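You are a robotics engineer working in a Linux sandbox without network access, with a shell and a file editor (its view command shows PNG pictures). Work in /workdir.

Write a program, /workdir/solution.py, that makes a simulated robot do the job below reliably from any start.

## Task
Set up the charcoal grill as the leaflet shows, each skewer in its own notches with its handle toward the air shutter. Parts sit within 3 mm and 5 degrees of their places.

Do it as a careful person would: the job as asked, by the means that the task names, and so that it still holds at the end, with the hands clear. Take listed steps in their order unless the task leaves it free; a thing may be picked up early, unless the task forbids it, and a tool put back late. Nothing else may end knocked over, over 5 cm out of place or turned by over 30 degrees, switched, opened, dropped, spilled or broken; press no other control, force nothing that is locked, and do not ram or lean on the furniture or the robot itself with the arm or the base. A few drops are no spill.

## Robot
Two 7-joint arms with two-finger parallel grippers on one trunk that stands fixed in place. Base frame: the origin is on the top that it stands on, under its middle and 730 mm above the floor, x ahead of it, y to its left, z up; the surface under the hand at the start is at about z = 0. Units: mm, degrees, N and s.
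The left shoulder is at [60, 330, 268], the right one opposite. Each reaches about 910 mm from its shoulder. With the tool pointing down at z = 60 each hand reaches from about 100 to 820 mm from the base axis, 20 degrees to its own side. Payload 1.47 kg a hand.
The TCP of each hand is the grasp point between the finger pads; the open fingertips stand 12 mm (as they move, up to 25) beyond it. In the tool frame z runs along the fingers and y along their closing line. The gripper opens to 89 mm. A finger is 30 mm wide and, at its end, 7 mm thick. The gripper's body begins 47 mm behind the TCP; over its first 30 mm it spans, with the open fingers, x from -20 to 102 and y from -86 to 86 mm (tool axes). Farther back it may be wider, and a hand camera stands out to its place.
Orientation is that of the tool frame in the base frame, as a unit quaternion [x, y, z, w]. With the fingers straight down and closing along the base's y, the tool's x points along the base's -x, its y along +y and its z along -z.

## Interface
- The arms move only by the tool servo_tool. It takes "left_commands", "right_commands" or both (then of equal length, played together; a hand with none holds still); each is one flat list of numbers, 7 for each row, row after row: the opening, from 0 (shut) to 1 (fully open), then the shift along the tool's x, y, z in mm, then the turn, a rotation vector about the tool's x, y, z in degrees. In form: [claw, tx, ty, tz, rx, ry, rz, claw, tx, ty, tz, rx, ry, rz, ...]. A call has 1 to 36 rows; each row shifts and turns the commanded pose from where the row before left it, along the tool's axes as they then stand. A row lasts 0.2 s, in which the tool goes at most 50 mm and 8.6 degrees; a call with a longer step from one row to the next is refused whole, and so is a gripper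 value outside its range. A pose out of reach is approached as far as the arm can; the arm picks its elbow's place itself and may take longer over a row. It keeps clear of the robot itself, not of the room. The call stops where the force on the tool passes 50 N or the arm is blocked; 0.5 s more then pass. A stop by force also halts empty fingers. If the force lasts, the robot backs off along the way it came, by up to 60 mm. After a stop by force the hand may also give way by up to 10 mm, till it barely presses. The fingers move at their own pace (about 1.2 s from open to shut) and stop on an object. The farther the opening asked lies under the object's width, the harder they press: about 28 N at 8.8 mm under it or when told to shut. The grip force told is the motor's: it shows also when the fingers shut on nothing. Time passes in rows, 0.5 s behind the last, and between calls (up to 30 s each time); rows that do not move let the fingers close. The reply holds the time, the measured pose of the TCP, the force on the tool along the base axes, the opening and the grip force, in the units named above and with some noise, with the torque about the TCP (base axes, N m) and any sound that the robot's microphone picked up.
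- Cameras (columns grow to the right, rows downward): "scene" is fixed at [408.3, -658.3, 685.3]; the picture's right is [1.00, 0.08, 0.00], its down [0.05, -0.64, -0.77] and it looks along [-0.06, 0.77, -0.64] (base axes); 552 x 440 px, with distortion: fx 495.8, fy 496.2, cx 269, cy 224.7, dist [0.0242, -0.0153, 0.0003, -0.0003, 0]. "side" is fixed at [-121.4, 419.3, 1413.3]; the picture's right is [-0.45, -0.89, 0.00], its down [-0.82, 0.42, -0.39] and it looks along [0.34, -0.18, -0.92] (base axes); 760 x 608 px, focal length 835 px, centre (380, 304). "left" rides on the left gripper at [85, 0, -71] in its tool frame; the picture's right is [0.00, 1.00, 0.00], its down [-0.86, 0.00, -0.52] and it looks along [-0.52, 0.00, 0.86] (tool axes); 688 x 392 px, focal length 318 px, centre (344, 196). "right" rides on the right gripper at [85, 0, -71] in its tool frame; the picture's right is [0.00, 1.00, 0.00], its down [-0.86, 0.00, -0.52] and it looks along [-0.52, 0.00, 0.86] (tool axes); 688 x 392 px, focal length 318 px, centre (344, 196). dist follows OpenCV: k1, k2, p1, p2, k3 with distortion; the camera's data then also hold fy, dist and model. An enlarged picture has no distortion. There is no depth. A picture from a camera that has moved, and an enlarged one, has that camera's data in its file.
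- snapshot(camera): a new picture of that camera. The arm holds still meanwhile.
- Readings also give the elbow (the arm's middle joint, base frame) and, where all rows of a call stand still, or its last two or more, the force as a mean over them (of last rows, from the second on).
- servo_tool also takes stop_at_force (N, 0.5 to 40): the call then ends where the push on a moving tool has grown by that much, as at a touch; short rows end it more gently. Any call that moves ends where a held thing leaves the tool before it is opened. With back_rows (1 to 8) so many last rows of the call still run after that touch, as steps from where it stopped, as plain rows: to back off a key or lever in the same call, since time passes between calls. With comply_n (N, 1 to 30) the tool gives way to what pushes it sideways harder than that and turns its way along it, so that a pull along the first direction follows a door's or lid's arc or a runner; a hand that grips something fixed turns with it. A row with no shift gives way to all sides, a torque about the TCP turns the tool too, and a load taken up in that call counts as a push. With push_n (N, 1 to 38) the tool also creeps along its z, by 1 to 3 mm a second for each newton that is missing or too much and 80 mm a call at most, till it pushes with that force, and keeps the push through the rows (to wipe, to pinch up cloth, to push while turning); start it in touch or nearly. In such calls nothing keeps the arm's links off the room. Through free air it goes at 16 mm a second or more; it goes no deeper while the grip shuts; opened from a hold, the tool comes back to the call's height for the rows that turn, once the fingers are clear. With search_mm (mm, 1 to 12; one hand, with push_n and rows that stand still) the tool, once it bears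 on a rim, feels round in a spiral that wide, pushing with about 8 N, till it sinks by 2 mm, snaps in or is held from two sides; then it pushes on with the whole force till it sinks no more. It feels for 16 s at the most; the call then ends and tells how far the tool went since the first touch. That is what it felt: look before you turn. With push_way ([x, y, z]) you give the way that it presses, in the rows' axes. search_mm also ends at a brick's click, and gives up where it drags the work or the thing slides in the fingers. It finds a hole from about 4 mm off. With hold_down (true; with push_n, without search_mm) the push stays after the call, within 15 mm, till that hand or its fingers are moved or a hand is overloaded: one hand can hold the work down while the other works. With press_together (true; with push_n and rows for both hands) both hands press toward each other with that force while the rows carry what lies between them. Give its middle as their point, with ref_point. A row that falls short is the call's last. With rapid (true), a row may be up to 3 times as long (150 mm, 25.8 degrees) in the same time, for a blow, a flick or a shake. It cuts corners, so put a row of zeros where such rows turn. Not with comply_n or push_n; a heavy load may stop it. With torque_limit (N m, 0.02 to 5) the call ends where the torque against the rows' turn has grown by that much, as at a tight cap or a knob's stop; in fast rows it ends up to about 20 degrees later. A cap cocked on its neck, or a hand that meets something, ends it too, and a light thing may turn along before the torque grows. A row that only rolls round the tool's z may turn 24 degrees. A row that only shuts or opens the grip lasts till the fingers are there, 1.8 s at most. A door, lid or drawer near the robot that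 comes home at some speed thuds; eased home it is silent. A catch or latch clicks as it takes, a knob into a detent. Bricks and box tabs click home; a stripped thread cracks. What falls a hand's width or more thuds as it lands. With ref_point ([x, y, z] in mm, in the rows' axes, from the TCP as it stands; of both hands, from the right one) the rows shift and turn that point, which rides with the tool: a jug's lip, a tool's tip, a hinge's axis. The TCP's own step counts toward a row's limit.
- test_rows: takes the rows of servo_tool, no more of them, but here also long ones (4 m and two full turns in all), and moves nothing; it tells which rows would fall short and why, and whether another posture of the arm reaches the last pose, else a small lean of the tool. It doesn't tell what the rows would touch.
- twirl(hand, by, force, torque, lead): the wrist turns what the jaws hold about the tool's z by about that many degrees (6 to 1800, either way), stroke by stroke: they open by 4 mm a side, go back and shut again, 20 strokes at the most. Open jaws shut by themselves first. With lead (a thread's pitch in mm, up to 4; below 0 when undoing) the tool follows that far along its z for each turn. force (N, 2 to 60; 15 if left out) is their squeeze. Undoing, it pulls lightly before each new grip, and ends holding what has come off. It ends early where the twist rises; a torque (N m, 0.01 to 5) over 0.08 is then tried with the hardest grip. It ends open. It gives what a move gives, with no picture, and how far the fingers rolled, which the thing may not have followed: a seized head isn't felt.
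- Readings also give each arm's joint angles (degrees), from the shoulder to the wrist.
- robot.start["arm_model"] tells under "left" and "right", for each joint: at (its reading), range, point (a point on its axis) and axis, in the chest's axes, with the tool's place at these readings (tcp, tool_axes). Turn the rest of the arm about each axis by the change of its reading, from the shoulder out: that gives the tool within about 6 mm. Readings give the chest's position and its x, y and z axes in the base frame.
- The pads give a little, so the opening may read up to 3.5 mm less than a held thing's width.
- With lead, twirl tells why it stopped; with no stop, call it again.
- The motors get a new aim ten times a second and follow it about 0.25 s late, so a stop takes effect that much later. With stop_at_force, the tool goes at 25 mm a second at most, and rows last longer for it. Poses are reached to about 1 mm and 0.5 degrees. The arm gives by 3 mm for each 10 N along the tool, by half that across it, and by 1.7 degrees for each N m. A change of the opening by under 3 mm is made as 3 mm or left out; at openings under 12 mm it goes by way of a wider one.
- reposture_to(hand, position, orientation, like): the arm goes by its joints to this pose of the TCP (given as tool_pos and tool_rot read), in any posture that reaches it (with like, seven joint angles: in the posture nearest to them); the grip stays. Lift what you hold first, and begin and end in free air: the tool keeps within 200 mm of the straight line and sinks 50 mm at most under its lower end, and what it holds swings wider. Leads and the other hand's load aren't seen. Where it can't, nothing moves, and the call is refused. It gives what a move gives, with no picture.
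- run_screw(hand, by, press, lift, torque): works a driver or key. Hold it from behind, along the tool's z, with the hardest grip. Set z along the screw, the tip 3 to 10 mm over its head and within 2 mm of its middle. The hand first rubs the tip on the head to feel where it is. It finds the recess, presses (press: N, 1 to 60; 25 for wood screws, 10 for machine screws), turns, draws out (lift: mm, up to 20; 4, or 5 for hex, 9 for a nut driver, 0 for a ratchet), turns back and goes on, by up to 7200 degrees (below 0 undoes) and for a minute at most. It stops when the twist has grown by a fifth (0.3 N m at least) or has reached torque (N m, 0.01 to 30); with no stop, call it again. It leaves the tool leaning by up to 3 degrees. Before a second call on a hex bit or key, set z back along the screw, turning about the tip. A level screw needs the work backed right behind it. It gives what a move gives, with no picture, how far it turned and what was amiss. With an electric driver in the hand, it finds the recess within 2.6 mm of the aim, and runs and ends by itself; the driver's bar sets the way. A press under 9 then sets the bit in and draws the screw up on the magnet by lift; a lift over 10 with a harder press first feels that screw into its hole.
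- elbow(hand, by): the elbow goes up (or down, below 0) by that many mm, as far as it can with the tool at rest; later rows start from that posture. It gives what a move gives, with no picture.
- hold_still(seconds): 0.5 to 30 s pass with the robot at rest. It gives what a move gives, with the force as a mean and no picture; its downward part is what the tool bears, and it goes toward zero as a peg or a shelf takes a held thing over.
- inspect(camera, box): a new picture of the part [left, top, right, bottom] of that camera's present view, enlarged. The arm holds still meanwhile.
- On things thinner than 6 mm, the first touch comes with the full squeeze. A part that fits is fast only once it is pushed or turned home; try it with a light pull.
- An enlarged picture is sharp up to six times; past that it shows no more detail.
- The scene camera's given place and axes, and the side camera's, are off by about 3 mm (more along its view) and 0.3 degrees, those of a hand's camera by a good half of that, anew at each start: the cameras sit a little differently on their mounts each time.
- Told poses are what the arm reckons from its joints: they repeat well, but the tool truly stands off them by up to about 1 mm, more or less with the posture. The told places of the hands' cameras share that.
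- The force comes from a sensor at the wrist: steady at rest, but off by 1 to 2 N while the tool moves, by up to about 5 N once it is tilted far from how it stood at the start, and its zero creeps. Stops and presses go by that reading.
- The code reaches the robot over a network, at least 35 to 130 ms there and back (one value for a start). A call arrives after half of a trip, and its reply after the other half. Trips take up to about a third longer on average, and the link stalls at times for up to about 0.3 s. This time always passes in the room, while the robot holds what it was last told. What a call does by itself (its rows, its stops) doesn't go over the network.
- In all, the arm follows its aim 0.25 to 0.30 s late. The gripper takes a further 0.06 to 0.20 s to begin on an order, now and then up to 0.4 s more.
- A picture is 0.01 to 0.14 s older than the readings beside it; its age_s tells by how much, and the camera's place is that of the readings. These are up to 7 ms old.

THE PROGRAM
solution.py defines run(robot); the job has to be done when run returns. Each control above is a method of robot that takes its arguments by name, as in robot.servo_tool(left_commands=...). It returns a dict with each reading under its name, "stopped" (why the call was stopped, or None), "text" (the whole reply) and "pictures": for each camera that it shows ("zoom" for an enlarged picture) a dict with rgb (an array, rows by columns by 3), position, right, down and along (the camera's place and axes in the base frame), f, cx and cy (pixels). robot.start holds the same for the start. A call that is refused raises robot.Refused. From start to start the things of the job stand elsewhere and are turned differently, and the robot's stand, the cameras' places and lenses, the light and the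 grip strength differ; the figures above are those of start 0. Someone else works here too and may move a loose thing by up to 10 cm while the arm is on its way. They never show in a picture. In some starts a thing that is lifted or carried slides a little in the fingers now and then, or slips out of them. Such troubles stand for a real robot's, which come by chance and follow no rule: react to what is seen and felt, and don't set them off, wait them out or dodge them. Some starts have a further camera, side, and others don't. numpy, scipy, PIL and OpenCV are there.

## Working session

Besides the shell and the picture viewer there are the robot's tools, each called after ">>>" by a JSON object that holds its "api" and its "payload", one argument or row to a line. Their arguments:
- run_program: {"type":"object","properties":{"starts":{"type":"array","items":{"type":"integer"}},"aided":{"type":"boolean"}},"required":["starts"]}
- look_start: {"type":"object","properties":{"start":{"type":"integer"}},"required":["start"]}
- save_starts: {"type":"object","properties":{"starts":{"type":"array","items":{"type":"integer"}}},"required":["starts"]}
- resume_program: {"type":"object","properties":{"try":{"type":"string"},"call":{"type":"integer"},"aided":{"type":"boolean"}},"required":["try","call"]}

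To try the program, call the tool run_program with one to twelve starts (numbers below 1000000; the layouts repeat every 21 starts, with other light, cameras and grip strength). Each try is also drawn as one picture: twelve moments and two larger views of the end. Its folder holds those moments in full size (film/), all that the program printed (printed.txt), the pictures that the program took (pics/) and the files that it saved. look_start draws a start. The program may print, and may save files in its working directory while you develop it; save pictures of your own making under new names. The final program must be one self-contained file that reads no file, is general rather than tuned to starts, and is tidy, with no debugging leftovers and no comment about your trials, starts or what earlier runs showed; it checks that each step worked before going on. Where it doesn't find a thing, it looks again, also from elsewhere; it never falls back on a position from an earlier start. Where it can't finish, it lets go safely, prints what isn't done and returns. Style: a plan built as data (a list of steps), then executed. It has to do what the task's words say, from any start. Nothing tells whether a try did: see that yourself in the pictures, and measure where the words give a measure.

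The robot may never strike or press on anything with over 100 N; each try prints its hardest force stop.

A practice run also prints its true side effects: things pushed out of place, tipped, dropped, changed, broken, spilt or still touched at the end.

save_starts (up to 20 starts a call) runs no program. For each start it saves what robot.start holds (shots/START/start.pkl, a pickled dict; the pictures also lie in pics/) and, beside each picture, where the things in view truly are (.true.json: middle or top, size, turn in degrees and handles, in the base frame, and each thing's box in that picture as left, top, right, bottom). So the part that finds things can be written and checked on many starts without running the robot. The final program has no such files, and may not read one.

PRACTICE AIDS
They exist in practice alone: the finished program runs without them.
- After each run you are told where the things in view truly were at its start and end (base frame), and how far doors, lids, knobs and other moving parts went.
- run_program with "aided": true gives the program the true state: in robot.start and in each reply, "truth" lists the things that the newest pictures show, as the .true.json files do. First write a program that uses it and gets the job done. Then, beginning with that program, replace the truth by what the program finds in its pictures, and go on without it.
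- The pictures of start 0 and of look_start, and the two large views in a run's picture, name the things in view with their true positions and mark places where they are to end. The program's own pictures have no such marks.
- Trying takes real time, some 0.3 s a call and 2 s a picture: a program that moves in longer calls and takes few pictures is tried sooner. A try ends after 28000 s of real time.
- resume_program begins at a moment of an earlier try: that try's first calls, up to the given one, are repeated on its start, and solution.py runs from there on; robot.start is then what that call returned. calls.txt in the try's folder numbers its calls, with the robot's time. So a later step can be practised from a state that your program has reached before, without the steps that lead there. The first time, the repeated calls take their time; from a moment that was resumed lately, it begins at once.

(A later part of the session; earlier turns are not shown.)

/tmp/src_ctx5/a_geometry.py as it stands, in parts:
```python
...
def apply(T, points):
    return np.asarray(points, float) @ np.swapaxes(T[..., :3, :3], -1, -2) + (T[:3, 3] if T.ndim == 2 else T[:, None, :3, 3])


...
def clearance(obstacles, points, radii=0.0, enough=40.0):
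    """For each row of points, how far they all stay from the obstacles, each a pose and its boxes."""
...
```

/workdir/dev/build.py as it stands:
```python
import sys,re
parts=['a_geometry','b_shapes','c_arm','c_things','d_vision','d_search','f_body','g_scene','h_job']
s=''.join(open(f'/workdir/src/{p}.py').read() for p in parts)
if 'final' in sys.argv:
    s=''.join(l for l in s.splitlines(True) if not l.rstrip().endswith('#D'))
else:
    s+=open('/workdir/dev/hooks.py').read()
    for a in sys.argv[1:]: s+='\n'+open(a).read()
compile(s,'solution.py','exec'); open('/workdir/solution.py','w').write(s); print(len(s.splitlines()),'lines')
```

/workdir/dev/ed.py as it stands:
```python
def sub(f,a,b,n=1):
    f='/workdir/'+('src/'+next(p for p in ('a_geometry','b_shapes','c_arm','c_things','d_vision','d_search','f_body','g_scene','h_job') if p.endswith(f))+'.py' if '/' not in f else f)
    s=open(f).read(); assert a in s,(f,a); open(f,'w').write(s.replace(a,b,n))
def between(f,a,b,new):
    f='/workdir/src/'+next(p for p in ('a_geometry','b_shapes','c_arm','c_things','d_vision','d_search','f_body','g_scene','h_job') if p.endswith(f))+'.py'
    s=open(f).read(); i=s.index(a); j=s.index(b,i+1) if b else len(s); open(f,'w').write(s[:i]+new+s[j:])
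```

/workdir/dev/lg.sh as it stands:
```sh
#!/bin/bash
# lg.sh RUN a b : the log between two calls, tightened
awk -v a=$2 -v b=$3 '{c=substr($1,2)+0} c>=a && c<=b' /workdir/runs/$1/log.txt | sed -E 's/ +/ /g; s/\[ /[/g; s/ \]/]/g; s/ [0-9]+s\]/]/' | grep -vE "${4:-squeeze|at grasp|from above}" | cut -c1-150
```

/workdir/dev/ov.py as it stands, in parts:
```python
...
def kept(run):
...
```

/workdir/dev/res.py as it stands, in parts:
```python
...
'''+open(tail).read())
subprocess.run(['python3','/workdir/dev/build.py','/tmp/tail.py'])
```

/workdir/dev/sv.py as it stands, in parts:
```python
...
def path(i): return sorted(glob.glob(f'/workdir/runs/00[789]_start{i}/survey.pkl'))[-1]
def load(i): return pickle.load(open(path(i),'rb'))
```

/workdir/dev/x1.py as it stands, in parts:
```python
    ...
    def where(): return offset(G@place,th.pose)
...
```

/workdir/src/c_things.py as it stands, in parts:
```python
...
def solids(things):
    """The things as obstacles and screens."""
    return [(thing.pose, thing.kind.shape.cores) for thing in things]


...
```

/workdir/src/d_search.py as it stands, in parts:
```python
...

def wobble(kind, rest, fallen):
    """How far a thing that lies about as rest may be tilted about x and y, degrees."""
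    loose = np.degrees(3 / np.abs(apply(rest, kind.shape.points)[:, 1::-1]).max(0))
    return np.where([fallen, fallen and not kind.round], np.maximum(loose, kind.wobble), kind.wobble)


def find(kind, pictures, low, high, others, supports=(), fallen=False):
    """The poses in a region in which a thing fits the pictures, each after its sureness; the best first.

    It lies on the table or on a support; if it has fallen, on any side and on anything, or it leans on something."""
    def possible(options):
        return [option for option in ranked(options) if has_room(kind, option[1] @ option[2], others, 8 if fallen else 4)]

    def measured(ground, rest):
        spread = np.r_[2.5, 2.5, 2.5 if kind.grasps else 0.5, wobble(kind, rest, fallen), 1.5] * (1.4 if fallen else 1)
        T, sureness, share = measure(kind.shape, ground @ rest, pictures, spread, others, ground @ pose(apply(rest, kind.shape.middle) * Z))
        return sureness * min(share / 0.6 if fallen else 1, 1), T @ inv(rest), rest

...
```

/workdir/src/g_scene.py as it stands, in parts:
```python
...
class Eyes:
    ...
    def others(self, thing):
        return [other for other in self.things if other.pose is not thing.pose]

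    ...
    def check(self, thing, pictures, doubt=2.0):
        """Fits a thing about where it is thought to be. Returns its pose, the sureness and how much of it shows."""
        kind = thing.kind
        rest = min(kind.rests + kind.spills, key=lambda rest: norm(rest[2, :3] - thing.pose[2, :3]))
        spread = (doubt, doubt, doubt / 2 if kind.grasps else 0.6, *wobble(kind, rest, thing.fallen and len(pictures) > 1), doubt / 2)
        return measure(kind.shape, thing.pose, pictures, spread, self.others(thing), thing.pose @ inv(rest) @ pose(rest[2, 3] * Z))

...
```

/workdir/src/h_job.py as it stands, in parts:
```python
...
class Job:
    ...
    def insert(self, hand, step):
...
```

```bash
cd /workdir; cat > /tmp/e1.py <<'EOF'
import sys; sys.path.insert(0,'/workdir/dev')
from ed import *
between('search', "def wobble(kind, rest, fallen):", "def find(", '''def wobble(kind, rest, T, props):
    """How far a thing at T that lies about as rest may be tilted about x and y, degrees. It is more if one of the props is near."""
    propped = clearance(solids(props), apply(T, kind.shape.points)[None])[0] < 8
    loose = np.degrees(3 / np.abs(apply(rest, kind.shape.points)[:, 1::-1]).max(0))
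    return np.where([propped, propped and not kind.round], np.maximum(loose, kind.wobble), kind.wobble)


''')
sub('search', """        spread = np.r_[2.5, 2.5, 2.5 if kind.grasps else 0.5, wobble(kind, rest, fallen), 1.5] * (1.4 if fallen else 1)
""", """        tilts = wobble(kind, rest, ground @ rest, others if fallen else ())
        spread = np.r_[2.5, 2.5, 2.5 if kind.grasps else 0.5, tilts, 1.5] * (1.4 if fallen else 1)
""")
sub('scene', """        spread = (doubt, doubt, doubt / 2 if kind.grasps else 0.6, *wobble(kind, rest, thing.fallen and len(pictures) > 1), doubt / 2)
""", """        tilts = wobble(kind, rest, thing.pose, self.others(thing) if thing.fallen and len(pictures) > 1 else ())
        spread = (doubt, doubt, doubt / 2 if kind.grasps else 0.6, *tilts, doubt / 2)
""")
EOF
python3 /tmp/e1.py; cat dev/t_fall.py; grep -n "points" src/b_shapes.py
```

```text
"""t_fall.py RUN INDEX WITHIN call call ... : the fallen search on recorded pictures"""
from ov import *
import lib
run,idx,within=sys.argv[1],int(sys.argv[2]),int(sys.argv[3]); K=kept(run); E=[min(K,key=lambda e:abs(e['call']-int(a))) for a in sys.argv[4:]]
class B: things=things(E[0])
eyes=Eyes(B); eyes.low,eyes.high=E[0].get('bounds',(np.array([20,-500]),np.array([705,790]))); t=B.things[idx]; t.fallen=True
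ps=[pic(e) for e in E]; t0=time.time(); S=eyes.sightings(t,ps,within)
print(t.name,'from',t.middle,f'{time.time()-t0:.0f}s')
for s,T in S[:4]: print(round(s,3),round(colour_match(t.kind.shape,T,ps,solids(eyes.others(t)))[1],2),apply(T,t.kind.shape.middle),'up',T[2,:3])
mont([overlay(p,[(t.kind.shape,S[0][1])],2,solids(eyes.others(t)),(400,300)) for p in ps[:4]],'v/a.png',2)
83:        self.points = surface_points(self.cores, 12)
86:        faces = surface_points(inner, 2 + np.ptp(self.points, axis=0).max() / 50)
114:        points = centres + radius * out
116:        shows[shows] = ~hidden_by(self.cores, points[shows] + 0.1 * out[shows], eye)
117:        return points, side, shows
```

```bash
cd /workdir; for c in "347 350" "356 359" "368 371" "421 424"; do dev/py dev/t_fall.py 050_start135 10 40 $c; done
```

```text
rail from [114.86 540.37  13.71] 7s
0.135 1.0 [114.43 540.19  13.45] up [-0.    0.04  1.  ]
0.131 1.0 [114.4  540.14  12.72] up [-0.    0.01  1.  ]
0.131 1.0 [114.4  540.14  12.72] up [-0.    0.01  1.  ]
0.13 1.0 [114.37 540.16  12.64] up [-0.    0.01  1.  ]
rail from [113.6  540.83  13.26] 7s
0.113 1.0 [114.85 540.46  13.33] up [-0.    0.01  1.  ]
0.113 1.0 [114.85 540.46  13.33] up [-0.    0.01  1.  ]
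0.112 1.0 [114.86 540.47  13.25] up [-0.  0.  1.]
0.104 1.0 [113.94 540.56  13.68] up [-0.    0.11  0.99]
rail from [111.55 540.66  15.2 ] 7s
0.138 1.0 [114.64 540.25  13.38] up [-0.    0.01  1.  ]
0.138 1.0 [114.64 540.25  13.38] up [-0.    0.01  1.  ]
0.136 1.0 [114.66 540.28  13.34] up [-0.    0.01  1.  ]
0.134 1.0 [114.81 540.19  13.53] up [-0.    0.01  1.  ]
rail from [111.58 475.48  15.32] 7s
0.06 1.0 [104.32 310.23  68.71] up [-0.42 -0.91  0.  ]
0.06 1.0 [104.32 310.23  68.71] up [-0.42 -0.91  0.  ]
0.057 1.0 [103.62 312.93  62.48] up [ 0.43  0.9  -0.03]
0.057 1.0 [103.62 312.93  62.48] up [ 0.43  0.9  -0.03]
```

```bash
cd /workdir; python3 dev/build.py
```

```text
2097 lines
```

>>> {"api": "run_program", "payload": {
  "starts": [108,109,110,111,113,115,116,117]
}}

```text
start 108: the program ran to its end; ended at 1079 s after 642 calls; force stops 0; side effects: none; picture: runs/051_start108/film.png
truly, at the start (base frame, mm): clay table grill middle [291.0, 243.0, 62.0], turned -94.0 degrees; iron fire grate middle [117.0, 562.0, 16.0], turned -146.0 degrees; air shutter middle [401.0, -239.0, 4.0], turned 66.0 degrees; notched rail middle [303.0, 609.0, 20.0], turned -93.0 degrees; charcoal stick middle [490.0, -126.0, 13.0], turned -94.0 degrees; notched rail middle [450.0, 591.0, 12.0], turned 72.0 degrees; charcoal stick middle [645.0, -76.0, 13.0], turned -100.0 degrees; chicken skewer middle [462.0, 265.0, 13.0], turned -3.0 degrees; pepper skewer middle [141.0, 53.0, 13.0], turned 161.0 degrees; meatball skewer middle [572.0, 7.0, 13.0], turned -8.0 degrees; shutter stand middle [445.0, 15.0, 20.0], turned -90.0 degrees; skewer plate middle [295.0, -60.0, 5.0], turned -90.0 degrees; leaflet middle [632.0, 394.0, 133.0], turned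 -84.0 degrees
truly, at the end (base frame, mm): clay table grill middle [291.0, 244.0, 62.0], turned -94.0 degrees; iron fire grate middle [296.0, 243.0, 82.0], turned 86.0 degrees; air shutter middle [213.0, 249.0, 60.0], turned -94.0 degrees; notched rail middle [353.0, 240.0, 124.0], turned -94.0 degrees; charcoal stick middle [299.0, 305.0, 84.0], turned 86.0 degrees; notched rail middle [237.0, 247.0, 124.0], turned 86.0 degrees; charcoal stick middle [291.0, 183.0, 84.0], turned 86.0 degrees; chicken skewer middle [286.0, 309.0, 129.0], turned -94.0 degrees; pepper skewer middle [281.0, 244.0, 129.0], turned -94.0 degrees; meatball skewer middle [277.0, 179.0, 129.0], turned -94.0 degrees; shutter stand middle [445.0, 15.0, 20.0], turned -90.0 degrees; skewer plate middle [295.0, -60.0, 5.0], turned -90.0 degrees
air shutter into its guides: the air shutter slipped out of the fingers
The grill is set up.

start 109: the program ran to its end; ended at 1058 s after 618 calls; force stops 0; side effects: none; picture: runs/051_start109/film.png
truly, at the start (base frame, mm): clay table grill middle [298.0, 271.0, 62.0], turned -161.0 degrees; iron fire grate middle [138.0, 595.0, 16.0], turned 99.0 degrees; air shutter middle [611.0, 153.0, 4.0], turned -55.0 degrees; notched rail middle [380.0, 582.0, 20.0], turned -83.0 degrees; charcoal stick middle [544.0, 5.0, 13.0], turned 168.0 degrees; notched rail middle [428.0, 588.0, 20.0], turned -83.0 degrees; charcoal stick middle [417.0, -267.0, 13.0], turned -172.0 degrees; chicken skewer middle [296.0, -222.0, 13.0], turned 92.0 degrees; pepper skewer middle [302.0, 102.0, 13.0], turned 97.0 degrees; meatball skewer middle [208.0, -28.0, 21.0], turned -78.0 degrees; shutter stand middle [445.0, 15.0, 20.0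], turned -90.0 degrees; skewer plate middle [237.0, -91.0, 5.0], turned -78.0 degrees; leaflet middle [584.0, 555.0, 133.0], turned -91.0 degrees
truly, at the end (base frame, mm): clay table grill middle [298.0, 271.0, 62.0], turned -161.0 degrees; iron fire grate middle [300.0, 267.0, 82.0], turned 19.0 degrees; air shutter middle [273.0, 345.0, 60.0], turned -161.0 degrees; notched rail middle [317.0, 212.0, 124.0], turned -161.0 degrees; charcoal stick middle [357.0, 287.0, 84.0], turned -162.0 degrees; notched rail middle [281.0, 323.0, 124.0], turned 19.0 degrees; charcoal stick middle [240.0, 248.0, 84.0], turned -162.0 degrees; chicken skewer middle [356.0, 300.0, 129.0], turned 18.0 degrees; pepper skewer middle [295.0, 279.0, 129.0], turned -162.0 degrees; meatball skewer middle [233.0, 261.0, 129.0], turned -161.0 degrees; shutter stand middle [445.0, 15.0, 20.0], turned -90.0 degrees
grate onto the ledges: the fingers missed the grate
first charcoal stick onto the grate: the charcoal stick slipped out of the fingers
The grill is set up.

start 110: the program ran to its end; ended at 1053 s after 635 calls; force stops 0; side effects: none; picture: runs/051_start110/film.png
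truly, at the start (base frame, mm): clay table grill middle [296.0, 256.0, 62.0], turned -91.0 degrees; iron fire grate middle [159.0, 588.0, 16.0], turned 100.0 degrees; air shutter middle [522.0, 180.0, 4.0], turned 4.0 degrees; notched rail middle [257.0, 643.0, 12.0], turned -84.0 degrees; charcoal stick middle [588.0, 64.0, 13.0], turned -20.0 degrees; notched rail middle [438.0, 279.0, 12.0], turned 92.0 degrees; charcoal stick middle [551.0, -89.0, 13.0], turned -81.0 degrees; chicken skewer middle [356.0, -127.0, 13.0], turned -173.0 degrees; pepper skewer middle [250.0, -177.0, 22.0], turned -142.0 degrees; meatball skewer middle [173.0, 11.0, 24.0], turned 119.0 degrees; shutter stand middle [445.0, 15.0, 20.0], turned -90.0 degrees; skewer plate middle [237.0, -72.0, 5.0], turned -88.0 degrees; rail holder middle [375.0, 550.0, 9.0], turned -90.0 degrees; leaflet middle [623.0, 528.0, 133.0], turned -82.0 degrees
truly, at the end (base frame, mm): clay table grill middle [296.0, 256.0, 62.0], turned -91.0 degrees; iron fire grate middle [301.0, 257.0, 82.0], turned 89.0 degrees; air shutter middle [218.0, 258.0, 60.0], turned -91.0 degrees; notched rail middle [242.0, 256.0, 124.0], turned -91.0 degrees; charcoal stick middle [301.0, 318.0, 84.0], turned -91.0 degrees; notched rail middle [359.0, 255.0, 124.0], turned 89.0 degrees; charcoal stick middle [300.0, 195.0, 84.0], turned -91.0 degrees; chicken skewer middle [287.0, 321.0, 129.0], turned -91.0 degrees; pepper skewer middle [288.0, 256.0, 129.0], turned 89.0 degrees; meatball skewer middle [284.0, 191.0, 129.0], turned -91.0 degrees; skewer plate middle [237.0, -72.0, 5.0], turned -88.0 degrees; shutter stand middle [445.0, 15.0, 20.0], turned -90.0 degrees
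pepper skewer into the middle notches: the pepper skewer slipped out of the fingers
The grill is set up.

start 111: the program ran to its end; ended at 1197 s after 681 calls; force stops 0; side effects: none; picture: runs/051_start111/film.png
truly, at the start (base frame, mm): clay table grill middle [257.0, 248.0, 62.0], turned -92.0 degrees; iron fire grate middle [106.0, 595.0, 16.0], turned -22.0 degrees; air shutter middle [255.0, -235.0, 4.0], turned 141.0 degrees; notched rail middle [481.0, 357.0, 12.0], turned 80.0 degrees; charcoal stick middle [403.0, 148.0, 13.0], turned -114.0 degrees; notched rail middle [464.0, 644.0, 12.0], turned 83.0 degrees; charcoal stick middle [502.0, -126.0, 13.0], turned 148.0 degrees; chicken skewer middle [397.0, -187.0, 13.0], turned 6.0 degrees; pepper skewer middle [165.0, -80.0, 20.0], turned 100.0 degrees; meatball skewer middle [187.0, 65.0, 13.0], turned -103.0 degrees; shutter stand middle [445.0, 15.0, 20.0], turned -90.0 degrees; skewer plate middle [249.0, -80.0, 5.0], turned -95.0 degrees
truly, at the end (base frame, mm): clay table grill middle [256.0, 248.0, 62.0], turned -92.0 degrees; iron fire grate middle [260.0, 247.0, 82.0], turned -92.0 degrees; air shutter middle [179.0, 251.0, 60.0], turned -92.0 degrees; notched rail middle [319.0, 246.0, 124.0], turned 88.0 degrees; charcoal stick middle [263.0, 310.0, 84.0], turned -92.0 degrees; notched rail middle [202.0, 250.0, 124.0], turned -92.0 degrees; charcoal stick middle [258.0, 186.0, 84.0], turned -92.0 degrees; chicken skewer middle [249.0, 313.0, 129.0], turned -92.0 degrees; pepper skewer middle [246.0, 248.0, 129.0], turned -92.0 degrees; meatball skewer middle [243.0, 183.0, 129.0], turned 88.0 degrees; shutter stand middle [445.0, 15.0, 20.0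], turned -90.0 degrees; skewer plate middle [249.0, -80.0, 5.0], turned -95.0 degrees
air shutter into its guides: the left arm falls short
first charcoal stick onto the grate: the charcoal stick has been moved
The grill is set up.

start 113: the program ran to its end; ended at 1216 s after 683 calls; force stops 0; side effects: none; picture: runs/051_start113/film.png
truly, at the start (base frame, mm): clay table grill middle [268.0, 190.0, 62.0], turned -89.0 degrees; iron fire grate middle [206.0, 577.0, 16.0], turned 37.0 degrees; air shutter middle [570.0, 71.0, 4.0], turned 172.0 degrees; notched rail middle [395.0, 522.0, 20.0], turned -81.0 degrees; charcoal stick middle [557.0, -124.0, 13.0], turned -90.0 degrees; notched rail middle [442.0, 529.0, 20.0], turned -81.0 degrees; charcoal stick middle [484.0, -160.0, 13.0], turned -7.0 degrees; chicken skewer middle [258.0, -115.0, 21.0], turned -88.0 degrees; pepper skewer middle [544.0, -257.0, 13.0], turned -92.0 degrees; meatball skewer middle [241.0, -24.0, 21.0], turned -87.0 degrees; shutter stand middle [445.0, -35.0, 20.0], turned -90.0 degrees; skewer plate middle [259.0, -90.0, 5.0], turned -87.0 degrees; leaflet middle [634.0, 400.0, 133.0], turned -84.0 degrees
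truly, at the end (base frame, mm): clay table grill middle [268.0, 190.0, 62.0], turned -89.0 degrees; iron fire grate middle [271.0, 190.0, 82.0], turned 91.0 degrees; air shutter middle [190.0, 190.0, 60.0], turned -89.0 degrees; notched rail middle [330.0, 191.0, 124.0], turned -89.0 degrees; charcoal stick middle [272.0, 128.0, 84.0], turned -89.0 degrees; notched rail middle [213.0, 189.0, 124.0], turned -89.0 degrees; charcoal stick middle [270.0, 252.0, 84.0], turned -89.0 degrees; chicken skewer middle [257.0, 254.0, 129.0], turned -89.0 degrees; pepper skewer middle [259.0, 190.0, 129.0], turned -89.0 degrees; meatball skewer middle [259.0, 125.0, 129.0], turned -89.0 degrees; shutter stand middle [445.0, -35.0, 20.0], turned -90.0 degrees; skewer plate middle [259.0, -90.0, 5.0], turned -87.0 degrees; leaflet middle [634.0, 400.0, 133.0], turned -84.0 degrees
first charcoal stick onto the grate: the charcoal stick has slid in the fingers
The grill is set up.

start 115: the program ran to its end; ended at 1329 s after 787 calls; force stops 0; side effects: none; picture: runs/051_start115/film.png
truly, at the start (base frame, mm): clay table grill middle [251.0, 241.0, 62.0], turned -107.0 degrees; iron fire grate middle [190.0, 523.0, 16.0], turned 167.0 degrees; air shutter middle [577.0, -33.0, 4.0], turned 154.0 degrees; notched rail middle [351.0, 550.0, 20.0], turned -90.0 degrees; charcoal stick middle [561.0, -111.0, 13.0], turned -171.0 degrees; notched rail middle [457.0, 527.0, 12.0], turned -87.0 degrees; charcoal stick middle [452.0, -208.0, 13.0], turned 84.0 degrees; chicken skewer middle [555.0, 229.0, 13.0], turned 137.0 degrees; pepper skewer middle [177.0, -109.0, 17.0], turned -116.0 degrees; meatball skewer middle [288.0, -266.0, 13.0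], turned -142.0 degrees; shutter stand middle [445.0, 15.0, 20.0], turned -90.0 degrees; skewer plate middle [271.0, -57.0, 5.0], turned -88.0 degrees
truly, at the end (base frame, mm): clay table grill middle [251.0, 241.0, 62.0], turned -107.0 degrees; iron fire grate middle [255.0, 240.0, 82.0], turned 73.0 degrees; air shutter middle [176.0, 264.0, 60.0], turned -107.0 degrees; notched rail middle [311.0, 223.0, 124.0], turned -107.0 degrees; charcoal stick middle [272.0, 299.0, 84.0], turned -107.0 degrees; notched rail middle [199.0, 258.0, 124.0], turned 73.0 degrees; charcoal stick middle [237.0, 182.0, 84.0], turned 73.0 degrees; chicken skewer middle [262.0, 306.0, 129.0], turned -107.0 degrees; pepper skewer middle [242.0, 245.0, 129.0], turned -107.0 degrees; meatball skewer middle [223.0, 182.0, 129.0], turned -107.0 degrees; shutter stand middle [445.0, 15.0, 20.0], turned -90.0 degrees; skewer plate middle [271.0, -57.0, 5.0], turned -88.0 degrees; rail holder middle [374.0, 550.0, 9.0], turned -90.0 degrees
air shutter into its guides: the right arm falls short
air shutter into its guides: the right arm falls short
first charcoal stick onto the grate: the charcoal stick has slid in the fingers
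second charcoal stick onto the grate: the charcoal stick has been moved
The grill is set up.

start 116: the program ran to its end; ended at 1158 s after 691 calls; force stops 0; side effects: none; picture: runs/051_start116/film.png
truly, at the start (base frame, mm): clay table grill middle [276.0, 236.0, 62.0], turned 92.0 degrees; iron fire grate middle [121.0, 567.0, 16.0], turned 102.0 degrees; air shutter middle [518.0, 135.0, 4.0], turned 132.0 degrees; notched rail middle [456.0, 472.0, 12.0], turned 87.0 degrees; charcoal stick middle [484.0, -155.0, 13.0], turned -100.0 degrees; notched rail middle [251.0, 569.0, 12.0], turned 83.0 degrees; charcoal stick middle [405.0, -109.0, 13.0], turned 71.0 degrees; chicken skewer middle [262.0, -53.0, 21.0], turned -89.0 degrees; pepper skewer middle [226.0, -187.0, 13.0], turned 90.0 degrees; meatball skewer middle [260.0, 14.0, 21.0], turned -89.0 degrees; shutter stand middle [445.0, 15.0, 20.0], turned -90.0 degrees; skewer plate middle [276.0, -53.0, 5.0], turned -89.0 degrees; leaflet middle [609.0, 502.0, 133.0], turned -84.0 degrees
truly, at the end (base frame, mm): clay table grill middle [276.0, 236.0, 62.0], turned 92.0 degrees; iron fire grate middle [272.0, 235.0, 82.0], turned 92.0 degrees; air shutter middle [354.0, 240.0, 60.0], turned 93.0 degrees; notched rail middle [214.0, 235.0, 124.0], turned -88.0 degrees; charcoal stick middle [270.0, 299.0, 84.0], turned -88.0 degrees; notched rail middle [331.0, 239.0, 124.0], turned 92.0 degrees; charcoal stick middle [274.0, 175.0, 84.0], turned 92.0 degrees; chicken skewer middle [289.0, 172.0, 129.0], turned 92.0 degrees; pepper skewer middle [288.0, 237.0, 129.0], turned -88.0 degrees; meatball skewer middle [283.0, 302.0, 129.0], turned 92.0 degrees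; rail holder middle [375.0, 550.0, 9.0], turned -90.0 degrees; leaflet middle [609.0, 502.0, 133.0], turned -84.0 degrees; shutter stand middle [445.0, 15.0, 20.0], turned -90.0 degrees
second charcoal stick onto the grate: the fingers missed the charcoal stick
The grill is set up.

start 117: the program ran to its end; ended at 1838 s after 1007 calls; force stops 0; side effects: none; picture: runs/051_start117/film.png
truly, at the start (base frame, mm): clay table grill middle [253.0, 187.0, 62.0], turned 178.0 degrees; iron fire grate middle [238.0, 508.0, 16.0], turned 79.0 degrees; air shutter middle [398.0, 24.0, 4.0], turned 85.0 degrees; notched rail middle [453.0, 380.0, 12.0], turned -96.0 degrees; charcoal stick middle [418.0, -277.0, 13.0], turned -116.0 degrees; notched rail middle [399.0, 450.0, 20.0], turned -90.0 degrees; charcoal stick middle [644.0, -204.0, 13.0], turned 147.0 degrees; chicken skewer middle [216.0, -174.0, 21.0], turned -76.0 degrees; pepper skewer middle [229.0, -258.0, 21.0], turned 72.0 degrees; meatball skewer middle [150.0, -92.0, 21.0], turned -105.0 degrees; shutter stand middle [406.0, -65.0, 20.0], turned -67.0 degrees; skewer plate middle [230.0, -171.0, 5.0], turned -76.0 degrees; leaflet middle [620.0, 276.0, 133.0], turned -94.0 degrees
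truly, at the end (base frame, mm): clay table grill middle [253.0, 187.0, 62.0], turned 178.0 degrees; iron fire grate middle [253.0, 183.0, 82.0], turned -2.0 degrees; air shutter middle [462.0, 27.0, 4.0], turned 60.0 degrees; notched rail middle [251.0, 125.0, 124.0], turned -2.0 degrees; charcoal stick middle [315.0, 181.0, 84.0], turned 178.0 degrees; notched rail middle [255.0, 242.0, 124.0], turned -2.0 degrees; charcoal stick middle [193.0, 185.0, 84.0], turned 178.0 degrees; chicken skewer middle [318.0, 194.0, 129.0], turned 178.0 degrees; pepper skewer middle [229.0, -258.0, 21.0], turned 72.0 degrees; meatball skewer middle [150.0, -92.0, 21.0], turned -105.0 degrees; shutter stand middle [406.0, -65.0, 20.0], turned -67.0 degrees; leaflet middle [620.0, 276.0, 133.0], turned -94.0 degrees; skewer plate middle [230.0, -171.0, 5.0], turned -76.0 degrees
air shutter into its guides: the air shutter has slid in the fingers
air shutter into its guides: the air shutter slipped out of the fingers
back rail into its brackets: the rail slipped out of the fingers
air shutter into its guides: the air shutter is not in its place
air shutter into its guides: the air shutter slipped out of the fingers
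air shutter into its guides: the air shutter or something beside it has been moved
air shutter into its guides: the air shutter or something beside it has been moved
Not done: air shutter into its guides; pepper skewer into the middle notches; meatball skewer into the right notches
```

```bash
cd /workdir; dev/lg.sh 051_start117 60 330 'squeeze|still' | cut -c1-135
```

```text
[69] seen grill [253.7 182.8 0.4] 178.2 up [-0. 0. 1.] 0.23
[76] seen air shutter [351.4 27.3 1.7] 85.1 up [-0. 0.95 0.3] 0.28
[76] choose air shutter left 0 0 cost inf pick [12.4 12.4] put [0.8 0.8]
[76] stage left 62 [602. -13.89 1.4] 24.66
[79] from above [0.03 -0.13 -0.12 0.03 0.02 -0.]
[83] before grasp [0.11 0.22 0.03 0.3 -0.03 0.1] 0.32
[85] at grasp [0.23 -0.21 -0.28 0.15 -0.01 0.09] [0.1 -0.1 -0.1]
[91] in hand [-0.14 0.07 -0.09] [0.12 -0.25 -0.01] 0.28 0.28 [0.2 0.1 -1.6]
[98] laid [0.82 0.71 0.61 0.03 -0.26 -0.05]
[108] seen grill [253.2 182.8 0.1] 178.2 up [0. -0. 1.] 0.22
[120] seen air shutter [603.5 -13.6 1.1] -30.8 up [0. 0.95 0.3] 0.23
[120] choose air shutter left 0 0 cost 1.0 pick [0.2 0.8] put [0.8 0.8]
[132] from above [0.22 -0.34 0.63 -0.1 0.16 -0.04]
[136] before grasp [-0.24 0.45 -0.26 0.09 -0.03 0.09] 0.34
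[141] at grasp [0.49 -0.25 0.49 -0.3 0.19 0.08] [0.2 -0.1 -0.1]
[147] in hand [0.27 0.33 -0.1] [0.41 0.19 0.19] 0.15 0.11 [0.2 -0.2 -1.6]
[153] in hand [0.12 0.09 -0.02] [0.41 0.19 0.19] 0.07 0.17 [0.2 -0.3 -1.5]
[153] TROUBLE the air shutter has slid in the fingers
[160] laid [-0.19 1.21 1.07 0.19 0.12 -0.18]
[169] seen grill [253.6 183.1 0.2] 178.2 up [-0. -0. 1.] 0.23
[183] seen air shutter [177.3 28.3 1.1] 90.0 up [-0. 0.96 0.3] 0.42
[183] choose air shutter left 0 0 cost inf pick [12.5 11.8] put [2.2 2.2]
[183] stage right 75 [501.89 -114. 1.4] 26.13
[186] from above [0.68 0. -0.59 -0.07 -0.07 0.01]
[190] before grasp [-0.45 0.07 0.05 0.05 -0.1 0.18] 0.39
[195] at grasp [-0.38 0.23 -0.09 0.19 -0.04 0.31] [-0.6 -0.5 -0.2]
[201] in hand [0.88 0.9 -0.06] [-0.38 -0.54 -0.16] 0.09 0.12 [-0.6 -0.5 -1.8]
[208] laid [-0.38 0.35 0.27 0.06 0.17 -0.28]
[224] seen grill [253.2 183.1 0.4] 178.2 up [-0. -0. 1.] 0.21
[237] seen air shutter [500.5 -111.4 1.1] 117.3 up [-0. 0.95 0.3] 0.31
[237] choose air shutter right 1 0 cost 2.8 pick [2.7 0.4] put [2.2 2.2]
[240] from above [0.02 -0.34 0.71 0.08 -0.19 0.09]
[244] before grasp [-0.11 0.51 -0.5 -0.02 -0.05 0.11] 0.24
[249] at grasp [0.23 0.2 -0.69 0.09 -0.15 0.01] [-0.3 -0.2 -0.8]
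[255] in hand [0.3 0.14 0.] [0.15 -1.09 -0.01] 0.18 0.22 [-0.4 -0.2 -1.9]
[256] STOPPED servo_tool stopped in row 12 (right hand): the held thing left the tool; the commanded pose is now the measured one
[258] TROUBLE the air shutter slipped out of the fingers
[275] seen grill [253.6 182.7 0.1] 178.2 up [-0. 0. 1.] 0.21
[290] seen air shutter [476. -133.3 2.1] 132.1 up [-0.01 0.95 0.3] 0.42
[290] choose air shutter left 1 0 cost 5.7 pick [2.4 2.4] put [2.8 2.8]
[302] from above [0.19 -0.19 0.21 0.05 0.05 0.23]
[306] before grasp [-0.34 -0.04 -0.16 0.11 0.03 0.26] 0.26
[311] at grasp [0.13 -0.07 0.18 -0.37 -0.09 -0.13] [-0.2 -0.4 0.]
[317] in hand [0.4 0.22 -0.] [0.08 -0.12 -0.09] 0.26 0.3 [-0.4 -0.6 -1.6]
[323] in hand [0.28 0.35 -0.01] [0.08 -0.12 -0.09] 0.2 0.24 [-0.2 -0.3 -1.6]
[323] grill [0.02 -0.03 0.04 -0.05 0. 0.09] 0.1
[326] in hand [0.27 0.33 -0.01] [0.08 -0.12 -0.09] 0.22 0.26 [-0.3 -0.1 -1.5]
[326] grill [0.16 0.15 0.2 -0.04 -0. -0.09] 0.17
```

```bash
cd /workdir; dev/lg.sh 051_start117 330 1100 'squeeze' | grep -E "shutter|TROUBLE|choose|stage|laid|push|drag|slid|meeting" | cut -c1-135
```

```text
[376] PLACED air shutter into its guides [-0.49 3.51 0.92 -0.3 -0.17 0.33] 0.02 0.35
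[382] choose grate left 0 0 cost 0.3 pick [0.2 inf] put [0. 0.]
[423] still air shutter into its guides [-0.25 -93.83 -12.33 -5.76 -106.1 -141.47] 0.16 1.0
[430] still air shutter into its guides [-0.2 3.34 0.47 -0.72 -0.07 -0.02] 0.02 0.39
[442] choose charcoal stick right 0 0 cost 0.4 pick [0.2 0.] put [0.4 0.4]
[492] still air shutter into its guides [-0.02 0.74 -0.33 -0.3 0.01 0.03] 0.01 0.35
[506] choose charcoal stick right 0 0 cost 0.4 pick [0.8 0.] put [0.8 0.4]
[548] still air shutter into its guides [2.08 -5.96 3.59 84. 0.14 -1.36] 0.25 1.0
[561] still air shutter into its guides [-0.38 3.38 0.32 -0.81 -0.15 -0.01] 0.02 0.39
[567] choose rail left 5 0 cost 0.0 pick [0. 0.8] put [0. 0.]
[588] TROUBLE the rail slipped out of the fingers
[596] choose rail right 8 0 cost 1.6 pick [1. 0.8] put [0. 0.]
[653] still air shutter into its guides [-0.76 0.74 -0.37 -0.29 -0.28 -0.01] 0.01 0.35
[659] choose rail left 0 0 cost 1.1 pick [1. 3.2] put [0. 0.]
[697] still air shutter into its guides [1.84 -8.12 -7.74 76.16 -1.71 1.31] 0.42 1.0
[703] still air shutter into its guides [1.56 -6.37 1.48 83.68 0.29 -0.58] 0.28 1.0
[709] still air shutter into its guides [-0.29 3.55 0.77 -0.7 -0.09 -0.07] 0.02 0.39
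[716] choose chicken skewer left 0 0 cost 0.1 pick [0. 0.8] put [0.1 0.9]
[754] still air shutter into its guides [4.15 -7.14 -5.04 78.06 -1.44 -1.73] 0.28 1.0
[760] still air shutter into its guides [2.41 -6.99 -2.83 79.94 0.06 -1.33] 0.36 1.0
[767] still air shutter into its guides [1.52 -6.28 1.72 83.55 0.25 -0.28] 0.25 1.0
[779] seen air shutter [254.5 259.2 16.] 178.3 up [-0. 0.99 0.11] 0.31
[779] choose air shutter left 0 0 cost inf pick [1.7 10.2] put [10. 10.]
[797] TROUBLE the air shutter slipped out of the fingers
[805] seen air shutter [254.5 259.2 16.3] 178.1 up [-0.02 0.99 0.11] 0.23
[805] choose air shutter left 0 0 cost inf pick [3.5 10.2] put [10. 10.]
[831] seen shutter stand [406. -65.8 0.3] 112.9 up [-0. -0. 1.] 0.09
[833] laid [0.52 1.14 0.3 0.31 -0.21 0.01]
[842] seen air shutter [423. 49.9 2.3] 59.7 up [-0. 0.95 0.31] 0.37
[842] choose air shutter left 0 0 cost inf pick [3.7 2.8] put [10. 10.]
[853] TROUBLE the air shutter or something beside it has been moved
[867] seen air shutter [422.3 49.8 2.2] 59.9 up [0. 0.95 0.31] 0.33
[867] choose air shutter left 0 0 cost inf pick [5.1 5.2] put [10. 10.]
[871] seen shutter stand [405.6 -65.8 0.3] 113.0 up [-0. -0. 1.] 0.09
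[871] TROUBLE the air shutter or something beside it has been moved
[877] seen air shutter [423.1 50.1 2.7] 59.2 up [-0.03 0.95 0.3] 0.3
[877] choose air shutter left 0 0 cost inf pick [12. 11.] put [10. 10.]
[906] laid [0.7 1.23 0.21 -0.01 -0.06 0.15]
[923] seen air shutter [421.4 49.8 2.] 60.4 up [0. 0.95 0.3] 0.3
[923] choose air shutter left 0 0 cost inf pick [12. 11.] put [10. 10.]
[955] laid [0.59 1.14 0.22 0.12 -0.09 0.01]
[972] seen air shutter [420.5 48.4 1.9] 60.8 up [0. 0.95 0.31] 0.29
[972] choose air shutter left 0 0 cost inf pick [12. 11.] put [10. 10.]
[1004] laid [0.12 2.6 1.33 0.37 -0.14 -0.11]
```

```bash
cd /workdir; dev/lg.sh 051_start117 326 378 'xxx' | cut -c1-150; awk '$1>=327 && $1<=340' runs/051_start117/replies.txt | sed -E 's/\| left_joint.*right_grip_force/|/; s/left_tool_rot[^|]*\|//' | cut -c1-330; python3 - <<'EOF'
import pickle
f=open('/workdir/runs/051_start117/kept.pkl','rb')
try:
    while 1:
        d=pickle.load(f)
        if 300<d['call']<440: print(d['call'],d['hand'],d['tool'][:3,3].round(), end=' | ')
except EOFError: pass
EOF
```

```text
[326] in hand [0.27 0.33 -0.01] [0.08 -0.12 -0.09] 0.22 0.26 [-0.3 -0.1 -1.5]
[326] grill [0.16 0.15 0.2 -0.04 -0. -0.09] 0.17
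[331] entry [0.08 -0.93 -0.18 -0.47 0.16 -0.31] [-0.2 -0.4 -1.5] [0.05 -0.01 -0.02]
[332] leant [-0.43 1.03 0.65 0.51 -0.03 0.15] [-0.1 0. -1.2] [-0.01 -0.01 -0.02]
[333] lowered [-0.65 1.3 20.14 0.37 -0.04 0.15] [-0.7 -0.4 0.] [0.06 -0.05 -0.02]
[334] lowered [-0.56 1.41 20.14 0.37 -0.04 0.15] [-0.6 -0.4 0.2] [0.08 -0.06 -0.01]
[335] STOPPED servo_tool stopped in row 3 (left hand): it sank and bears again, or is held from two sides; the commanded pose is now the measured one
[335] felt [0.55 -6.96 -9.9 -0.1 -0.37 0.4] [-0.6 0.7 -0.4] [0.02 -0.06 -0.03]
[350] seen grill [253.2 184.2 0.1] 177.9 up [0. -0. 1.] 0.22
[360] in hand [-0.2 -0.41 0.01] [0.08 -0.12 -0.09] 0.16 0.26 [-0.1 -0.5 -1.8]
[360] grill [-0.09 1.14 0.03 -0.02 -0. 0.07] 0.12
[363] in hand [-0.2 -0.4 0.01] [0.08 -0.12 -0.09] 0.12 0.2 [-0.1 -0.3 -1.7]
[363] grill [-0.16 0.23 0.11 -0.02 0. 0.1] 0.17
[364] entry [0.05 0.08 0.04 -0.05 0.08 -0.13] [-0.1 -0.4 -1.7] [0.07 0.01 0.]
[365] leant [0.27 0.09 -0.33 0.21 -0.12 -0.03] [-0.2 -0.4 -1.8] [0.07 -0.01 -0.01]
[366] lowered [-0.37 -0.53 -2.02 0.1 -0.08 -0.13] [-0.1 -0.5 -1.7] [0.08 0.01 0.]
[376] PLACED air shutter into its guides [-0.49 3.51 0.92 -0.3 -0.17 0.33] 0.02 0.35
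327 servo_tool {'left_commands': (2, [0.0, -4.29, -0.03, -1.75, 0.06, -0.05, -0.18]), 'stop_at_force': 8} clock: 612.6 | left_tool_pos: [256.2, 252.8, 155.6] |  left_ft_force: [-0.4, -0.1, -1.7] | left_moment: [0.03, -0.02, -0.04] | left_grip_width: 64.0 | left_grip_force: 26.5 |: 0.1 | right_joint angles: [-103.2, 29.7, -3.1, 5
328 servo_tool {'left_commands': (1, [0.0, 0.44, -0.57, -0.38, -0.12, 0.07, 0.16])} clock: 613.4 | left_tool_pos: [255.4, 252.7, 157.0] |  left_ft_force: [-0.3, -0.3, -1.6] | left_moment: [0.06, -0.02, -0.03] | left_grip_width: 64.0 | left_grip_force: 25.7 |: 0.0 | right_joint angles: [-103.2, 29.7, -3.1, 55.5, 1.7, 94.7, 97.9] 
329 servo_tool {'left_commands': (1, [0.0, -0.55, 0.22, 0.62, -0.12, 0.07, 0.16])} clock: 614.2 | left_tool_pos: [255.4, 252.8, 155.6] |  left_ft_force: [-0.3, -0.2, -1.4] | left_moment: [0.03, -0.02, -0.02] | left_grip_width: 64.0 | left_grip_force: 26.6 |: 0.1 | right_joint angles: [-103.2, 29.7, -3.1, 55.5, 1.7, 94.7, 97.9] |
330 servo_tool {'left_commands': (1, [0.0, 0.46, 0.23, -0.36, 0.05, -0.18, -0.39])} clock: 615.0 | left_tool_pos: [255.5, 253.0, 156.5] |  left_ft_force: [-0.3, -0.4, -1.5] | left_moment: [0.05, -0.03, -0.03] | left_grip_width: 64.0 | left_grip_force: 26.3 |: 0.0 | right_joint angles: [-103.2, 29.7, -3.1, 55.5, 1.7, 94.7, 97.9] 
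331 servo_tool {'left_commands': (1, [0.0, -0.37, 0.13, 0.07, -0.15, 0.25, 0.23])} clock: 615.8 | left_tool_pos: [255.3, 253.0, 156.0] |  left_ft_force: [-0.2, -0.4, -1.5] | left_moment: [0.05, -0.01, -0.02] | left_grip_width: 64.0 | left_grip_force: 26.8 |: 0.1 | right_joint angles: [-103.2, 29.7, -3.1, 55.5, 1.7, 94.7, 97.9] |
332 servo_tool {'left_commands': (1, [0.0, 0.0, 0.34, -0.23, 0.34, -1.74, -0.08]), 'stop_at_force': 4} clock: 616.6 | left_tool_pos: [256.1, 252.6, 156.8] |  left_ft_force: [-0.1, 0.0, -1.2] | left_moment: [-0.01, -0.01, -0.02] | left_grip_width: 64.0 | left_grip_force: 26.1 |: 0.1 | right_joint angles: [-103.2, 29.7, -3.1, 55.4
333 servo_tool {'left_commands': (21, [0.0, -0.85, -0.02, 0.77, -0.01, 0.02, 0.0]), 'stop_at_force': 4} clock: 618.1 | left_tool_pos: [256.3, 252.5, 154.3] |  left_ft_force: [-0.7, -0.4, 0.0] | left_moment: [0.06, -0.05, -0.02] | left_grip_width: 64.0 | left_grip_force: 26.0 |: 0.1 | right_joint angles: [-103.2, 29.7, -3.1, 55.5
334 servo_tool {'left_commands': (19, [0.0, -0.84, -0.04, 0.77, -0.01, 0.02, 0.0]), 'stop_at_force': 4} clock: 619.2 | left_tool_pos: [256.2, 252.4, 154.3] |  left_ft_force: [-0.6, -0.4, 0.2] | left_moment: [0.08, -0.06, -0.01] | left_grip_width: 64.0 | left_grip_force: 26.0 |: 0.0 | right_joint angles: [-103.2, 29.7, -3.1, 55.5
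335 servo_tool {'left_commands': (3, [0.0, 0.0, 0.0, 0.0, 0.0, 0.0, 0.0]), 'push_n': 4, 'search_mm': 3, 'push_way': [-0.7467773092205012, -0.0006172703864032383, 0.6650738826706833]} clock: 634.1 | left_tool_pos: [255.9, 259.4, 124.1] |  left_ft_force: [-0.6, 0.7, -0.4] | left_mean force: [-0.34, 0.23, 1.24] | left_moment: [0.02
336 servo_tool {'left_commands': (13, [0.0, 7.33, -0.05, -6.42, -0.0, -0.0, 0.0])} clock: 637.3 | left_tool_pos: [254.8, 259.5, 250.3] |  left_ft_force: [-0.2, -0.2, -1.6] | left_moment: [0.03, -0.01, -0.01] | left_grip_width: 64.0 | left_grip_force: 26.7 |: 0.0 | right_joint angles: [-103.2, 29.7, -3.1, 55.5, 1.8, 94.7, 97.9] |
337 reposture_to {'hand': 'left'} clock: 639.3 | left_tool_pos: [389.6, 401.5, 294.8] |  left_ft_force: [-0.2, -0.4, -1.4] | left_moment: [0.06, -0.02, -0.04] | left_grip_width: 64.0 | left_grip_force: 26.2 |: 0.0 | right_joint angles: [-103.2, 29.7, -3.1, 55.5, 1.8, 94.7, 97.9] | right_elbow: [13.9, -515.2, 495.9] | chest posit
338 reposture_to {'hand': 'left'} clock: 641.0 | left_tool_pos: [321.4, 730.9, 330.7] |  left_ft_force: [-0.4, -0.3, -1.4] | left_moment: [0.06, -0.02, -0.02] | left_grip_width: 64.0 | left_grip_force: 26.9 |: 0.1 | right_joint angles: [-103.2, 29.7, -3.2, 55.5, 1.8, 94.7, 97.8] | right_elbow: [14.0, -514.9, 497.1] | chest posit
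339 reposture_to {'hand': 'left'} clock: 643.0 | left_tool_pos: [-97.3, 912.2, 356.0] |  left_ft_force: [-0.3, -0.4, -1.6] | left_moment: [0.05, -0.01, 0.0] | left_grip_width: 64.0 | left_grip_force: 27.1 |: 0.1 | right_joint angles: [-103.2, 29.7, -3.2, 55.5, 1.8, 94.7, 97.8] | right_elbow: [14.0, -514.9, 497.1] | chest positio
340 reposture_to {'hand': 'right'} clock: 644.8 | left_tool_pos: [-96.4, 912.0, 355.5] |  left_ft_force: [-0.3, -0.3, -1.7] | left_moment: [0.02, -0.03, 0.0] | left_grip_width: 64.0 | left_grip_force: 26.9 |: 0.0 | right_joint angles: [-99.2, -5.3, -5.4, 82.8, 0.6, 102.3, 97.9] | right_elbow: [50.8, -354.0, 564.8] | chest positi
302 left [540. -76. 190.] | 306 left [539. -74.  74.] | 317 left [540. -75.  74.] | 323 left [256. 260. 251.] | 326 left [256. 261. 160.] | 346 right [290. 247. 223.] | 350 right [315. 150. 222.] | 360 left [256. 261. 251.] | 363 left [256. 259. 162.] | 373 left [256. 253. 250.] | 376 left [256. 320. 237.] | 379 left [240. 510. 202.] | 382 left [274. 446. 187.] | 386 left [238. 508. 198.] | 390 left [238. 508.  83.] | 398 left [238. 508.  81.] | 403 left [254. 183. 197.] | 406 left [254. 182. 162.] | 419 left [254. 184. 257.] | 423 left [221. 126. 244.] | 427 left [255. 255. 250.] | 430 left [321. 254. 237.] | 439 right [ 488. -277.  196.] | 
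```

```bash
cd /workdir; dev/py dev/ov.py 051_start117 326 363 373n 376n 376 427n
```

```text
(no output)
```

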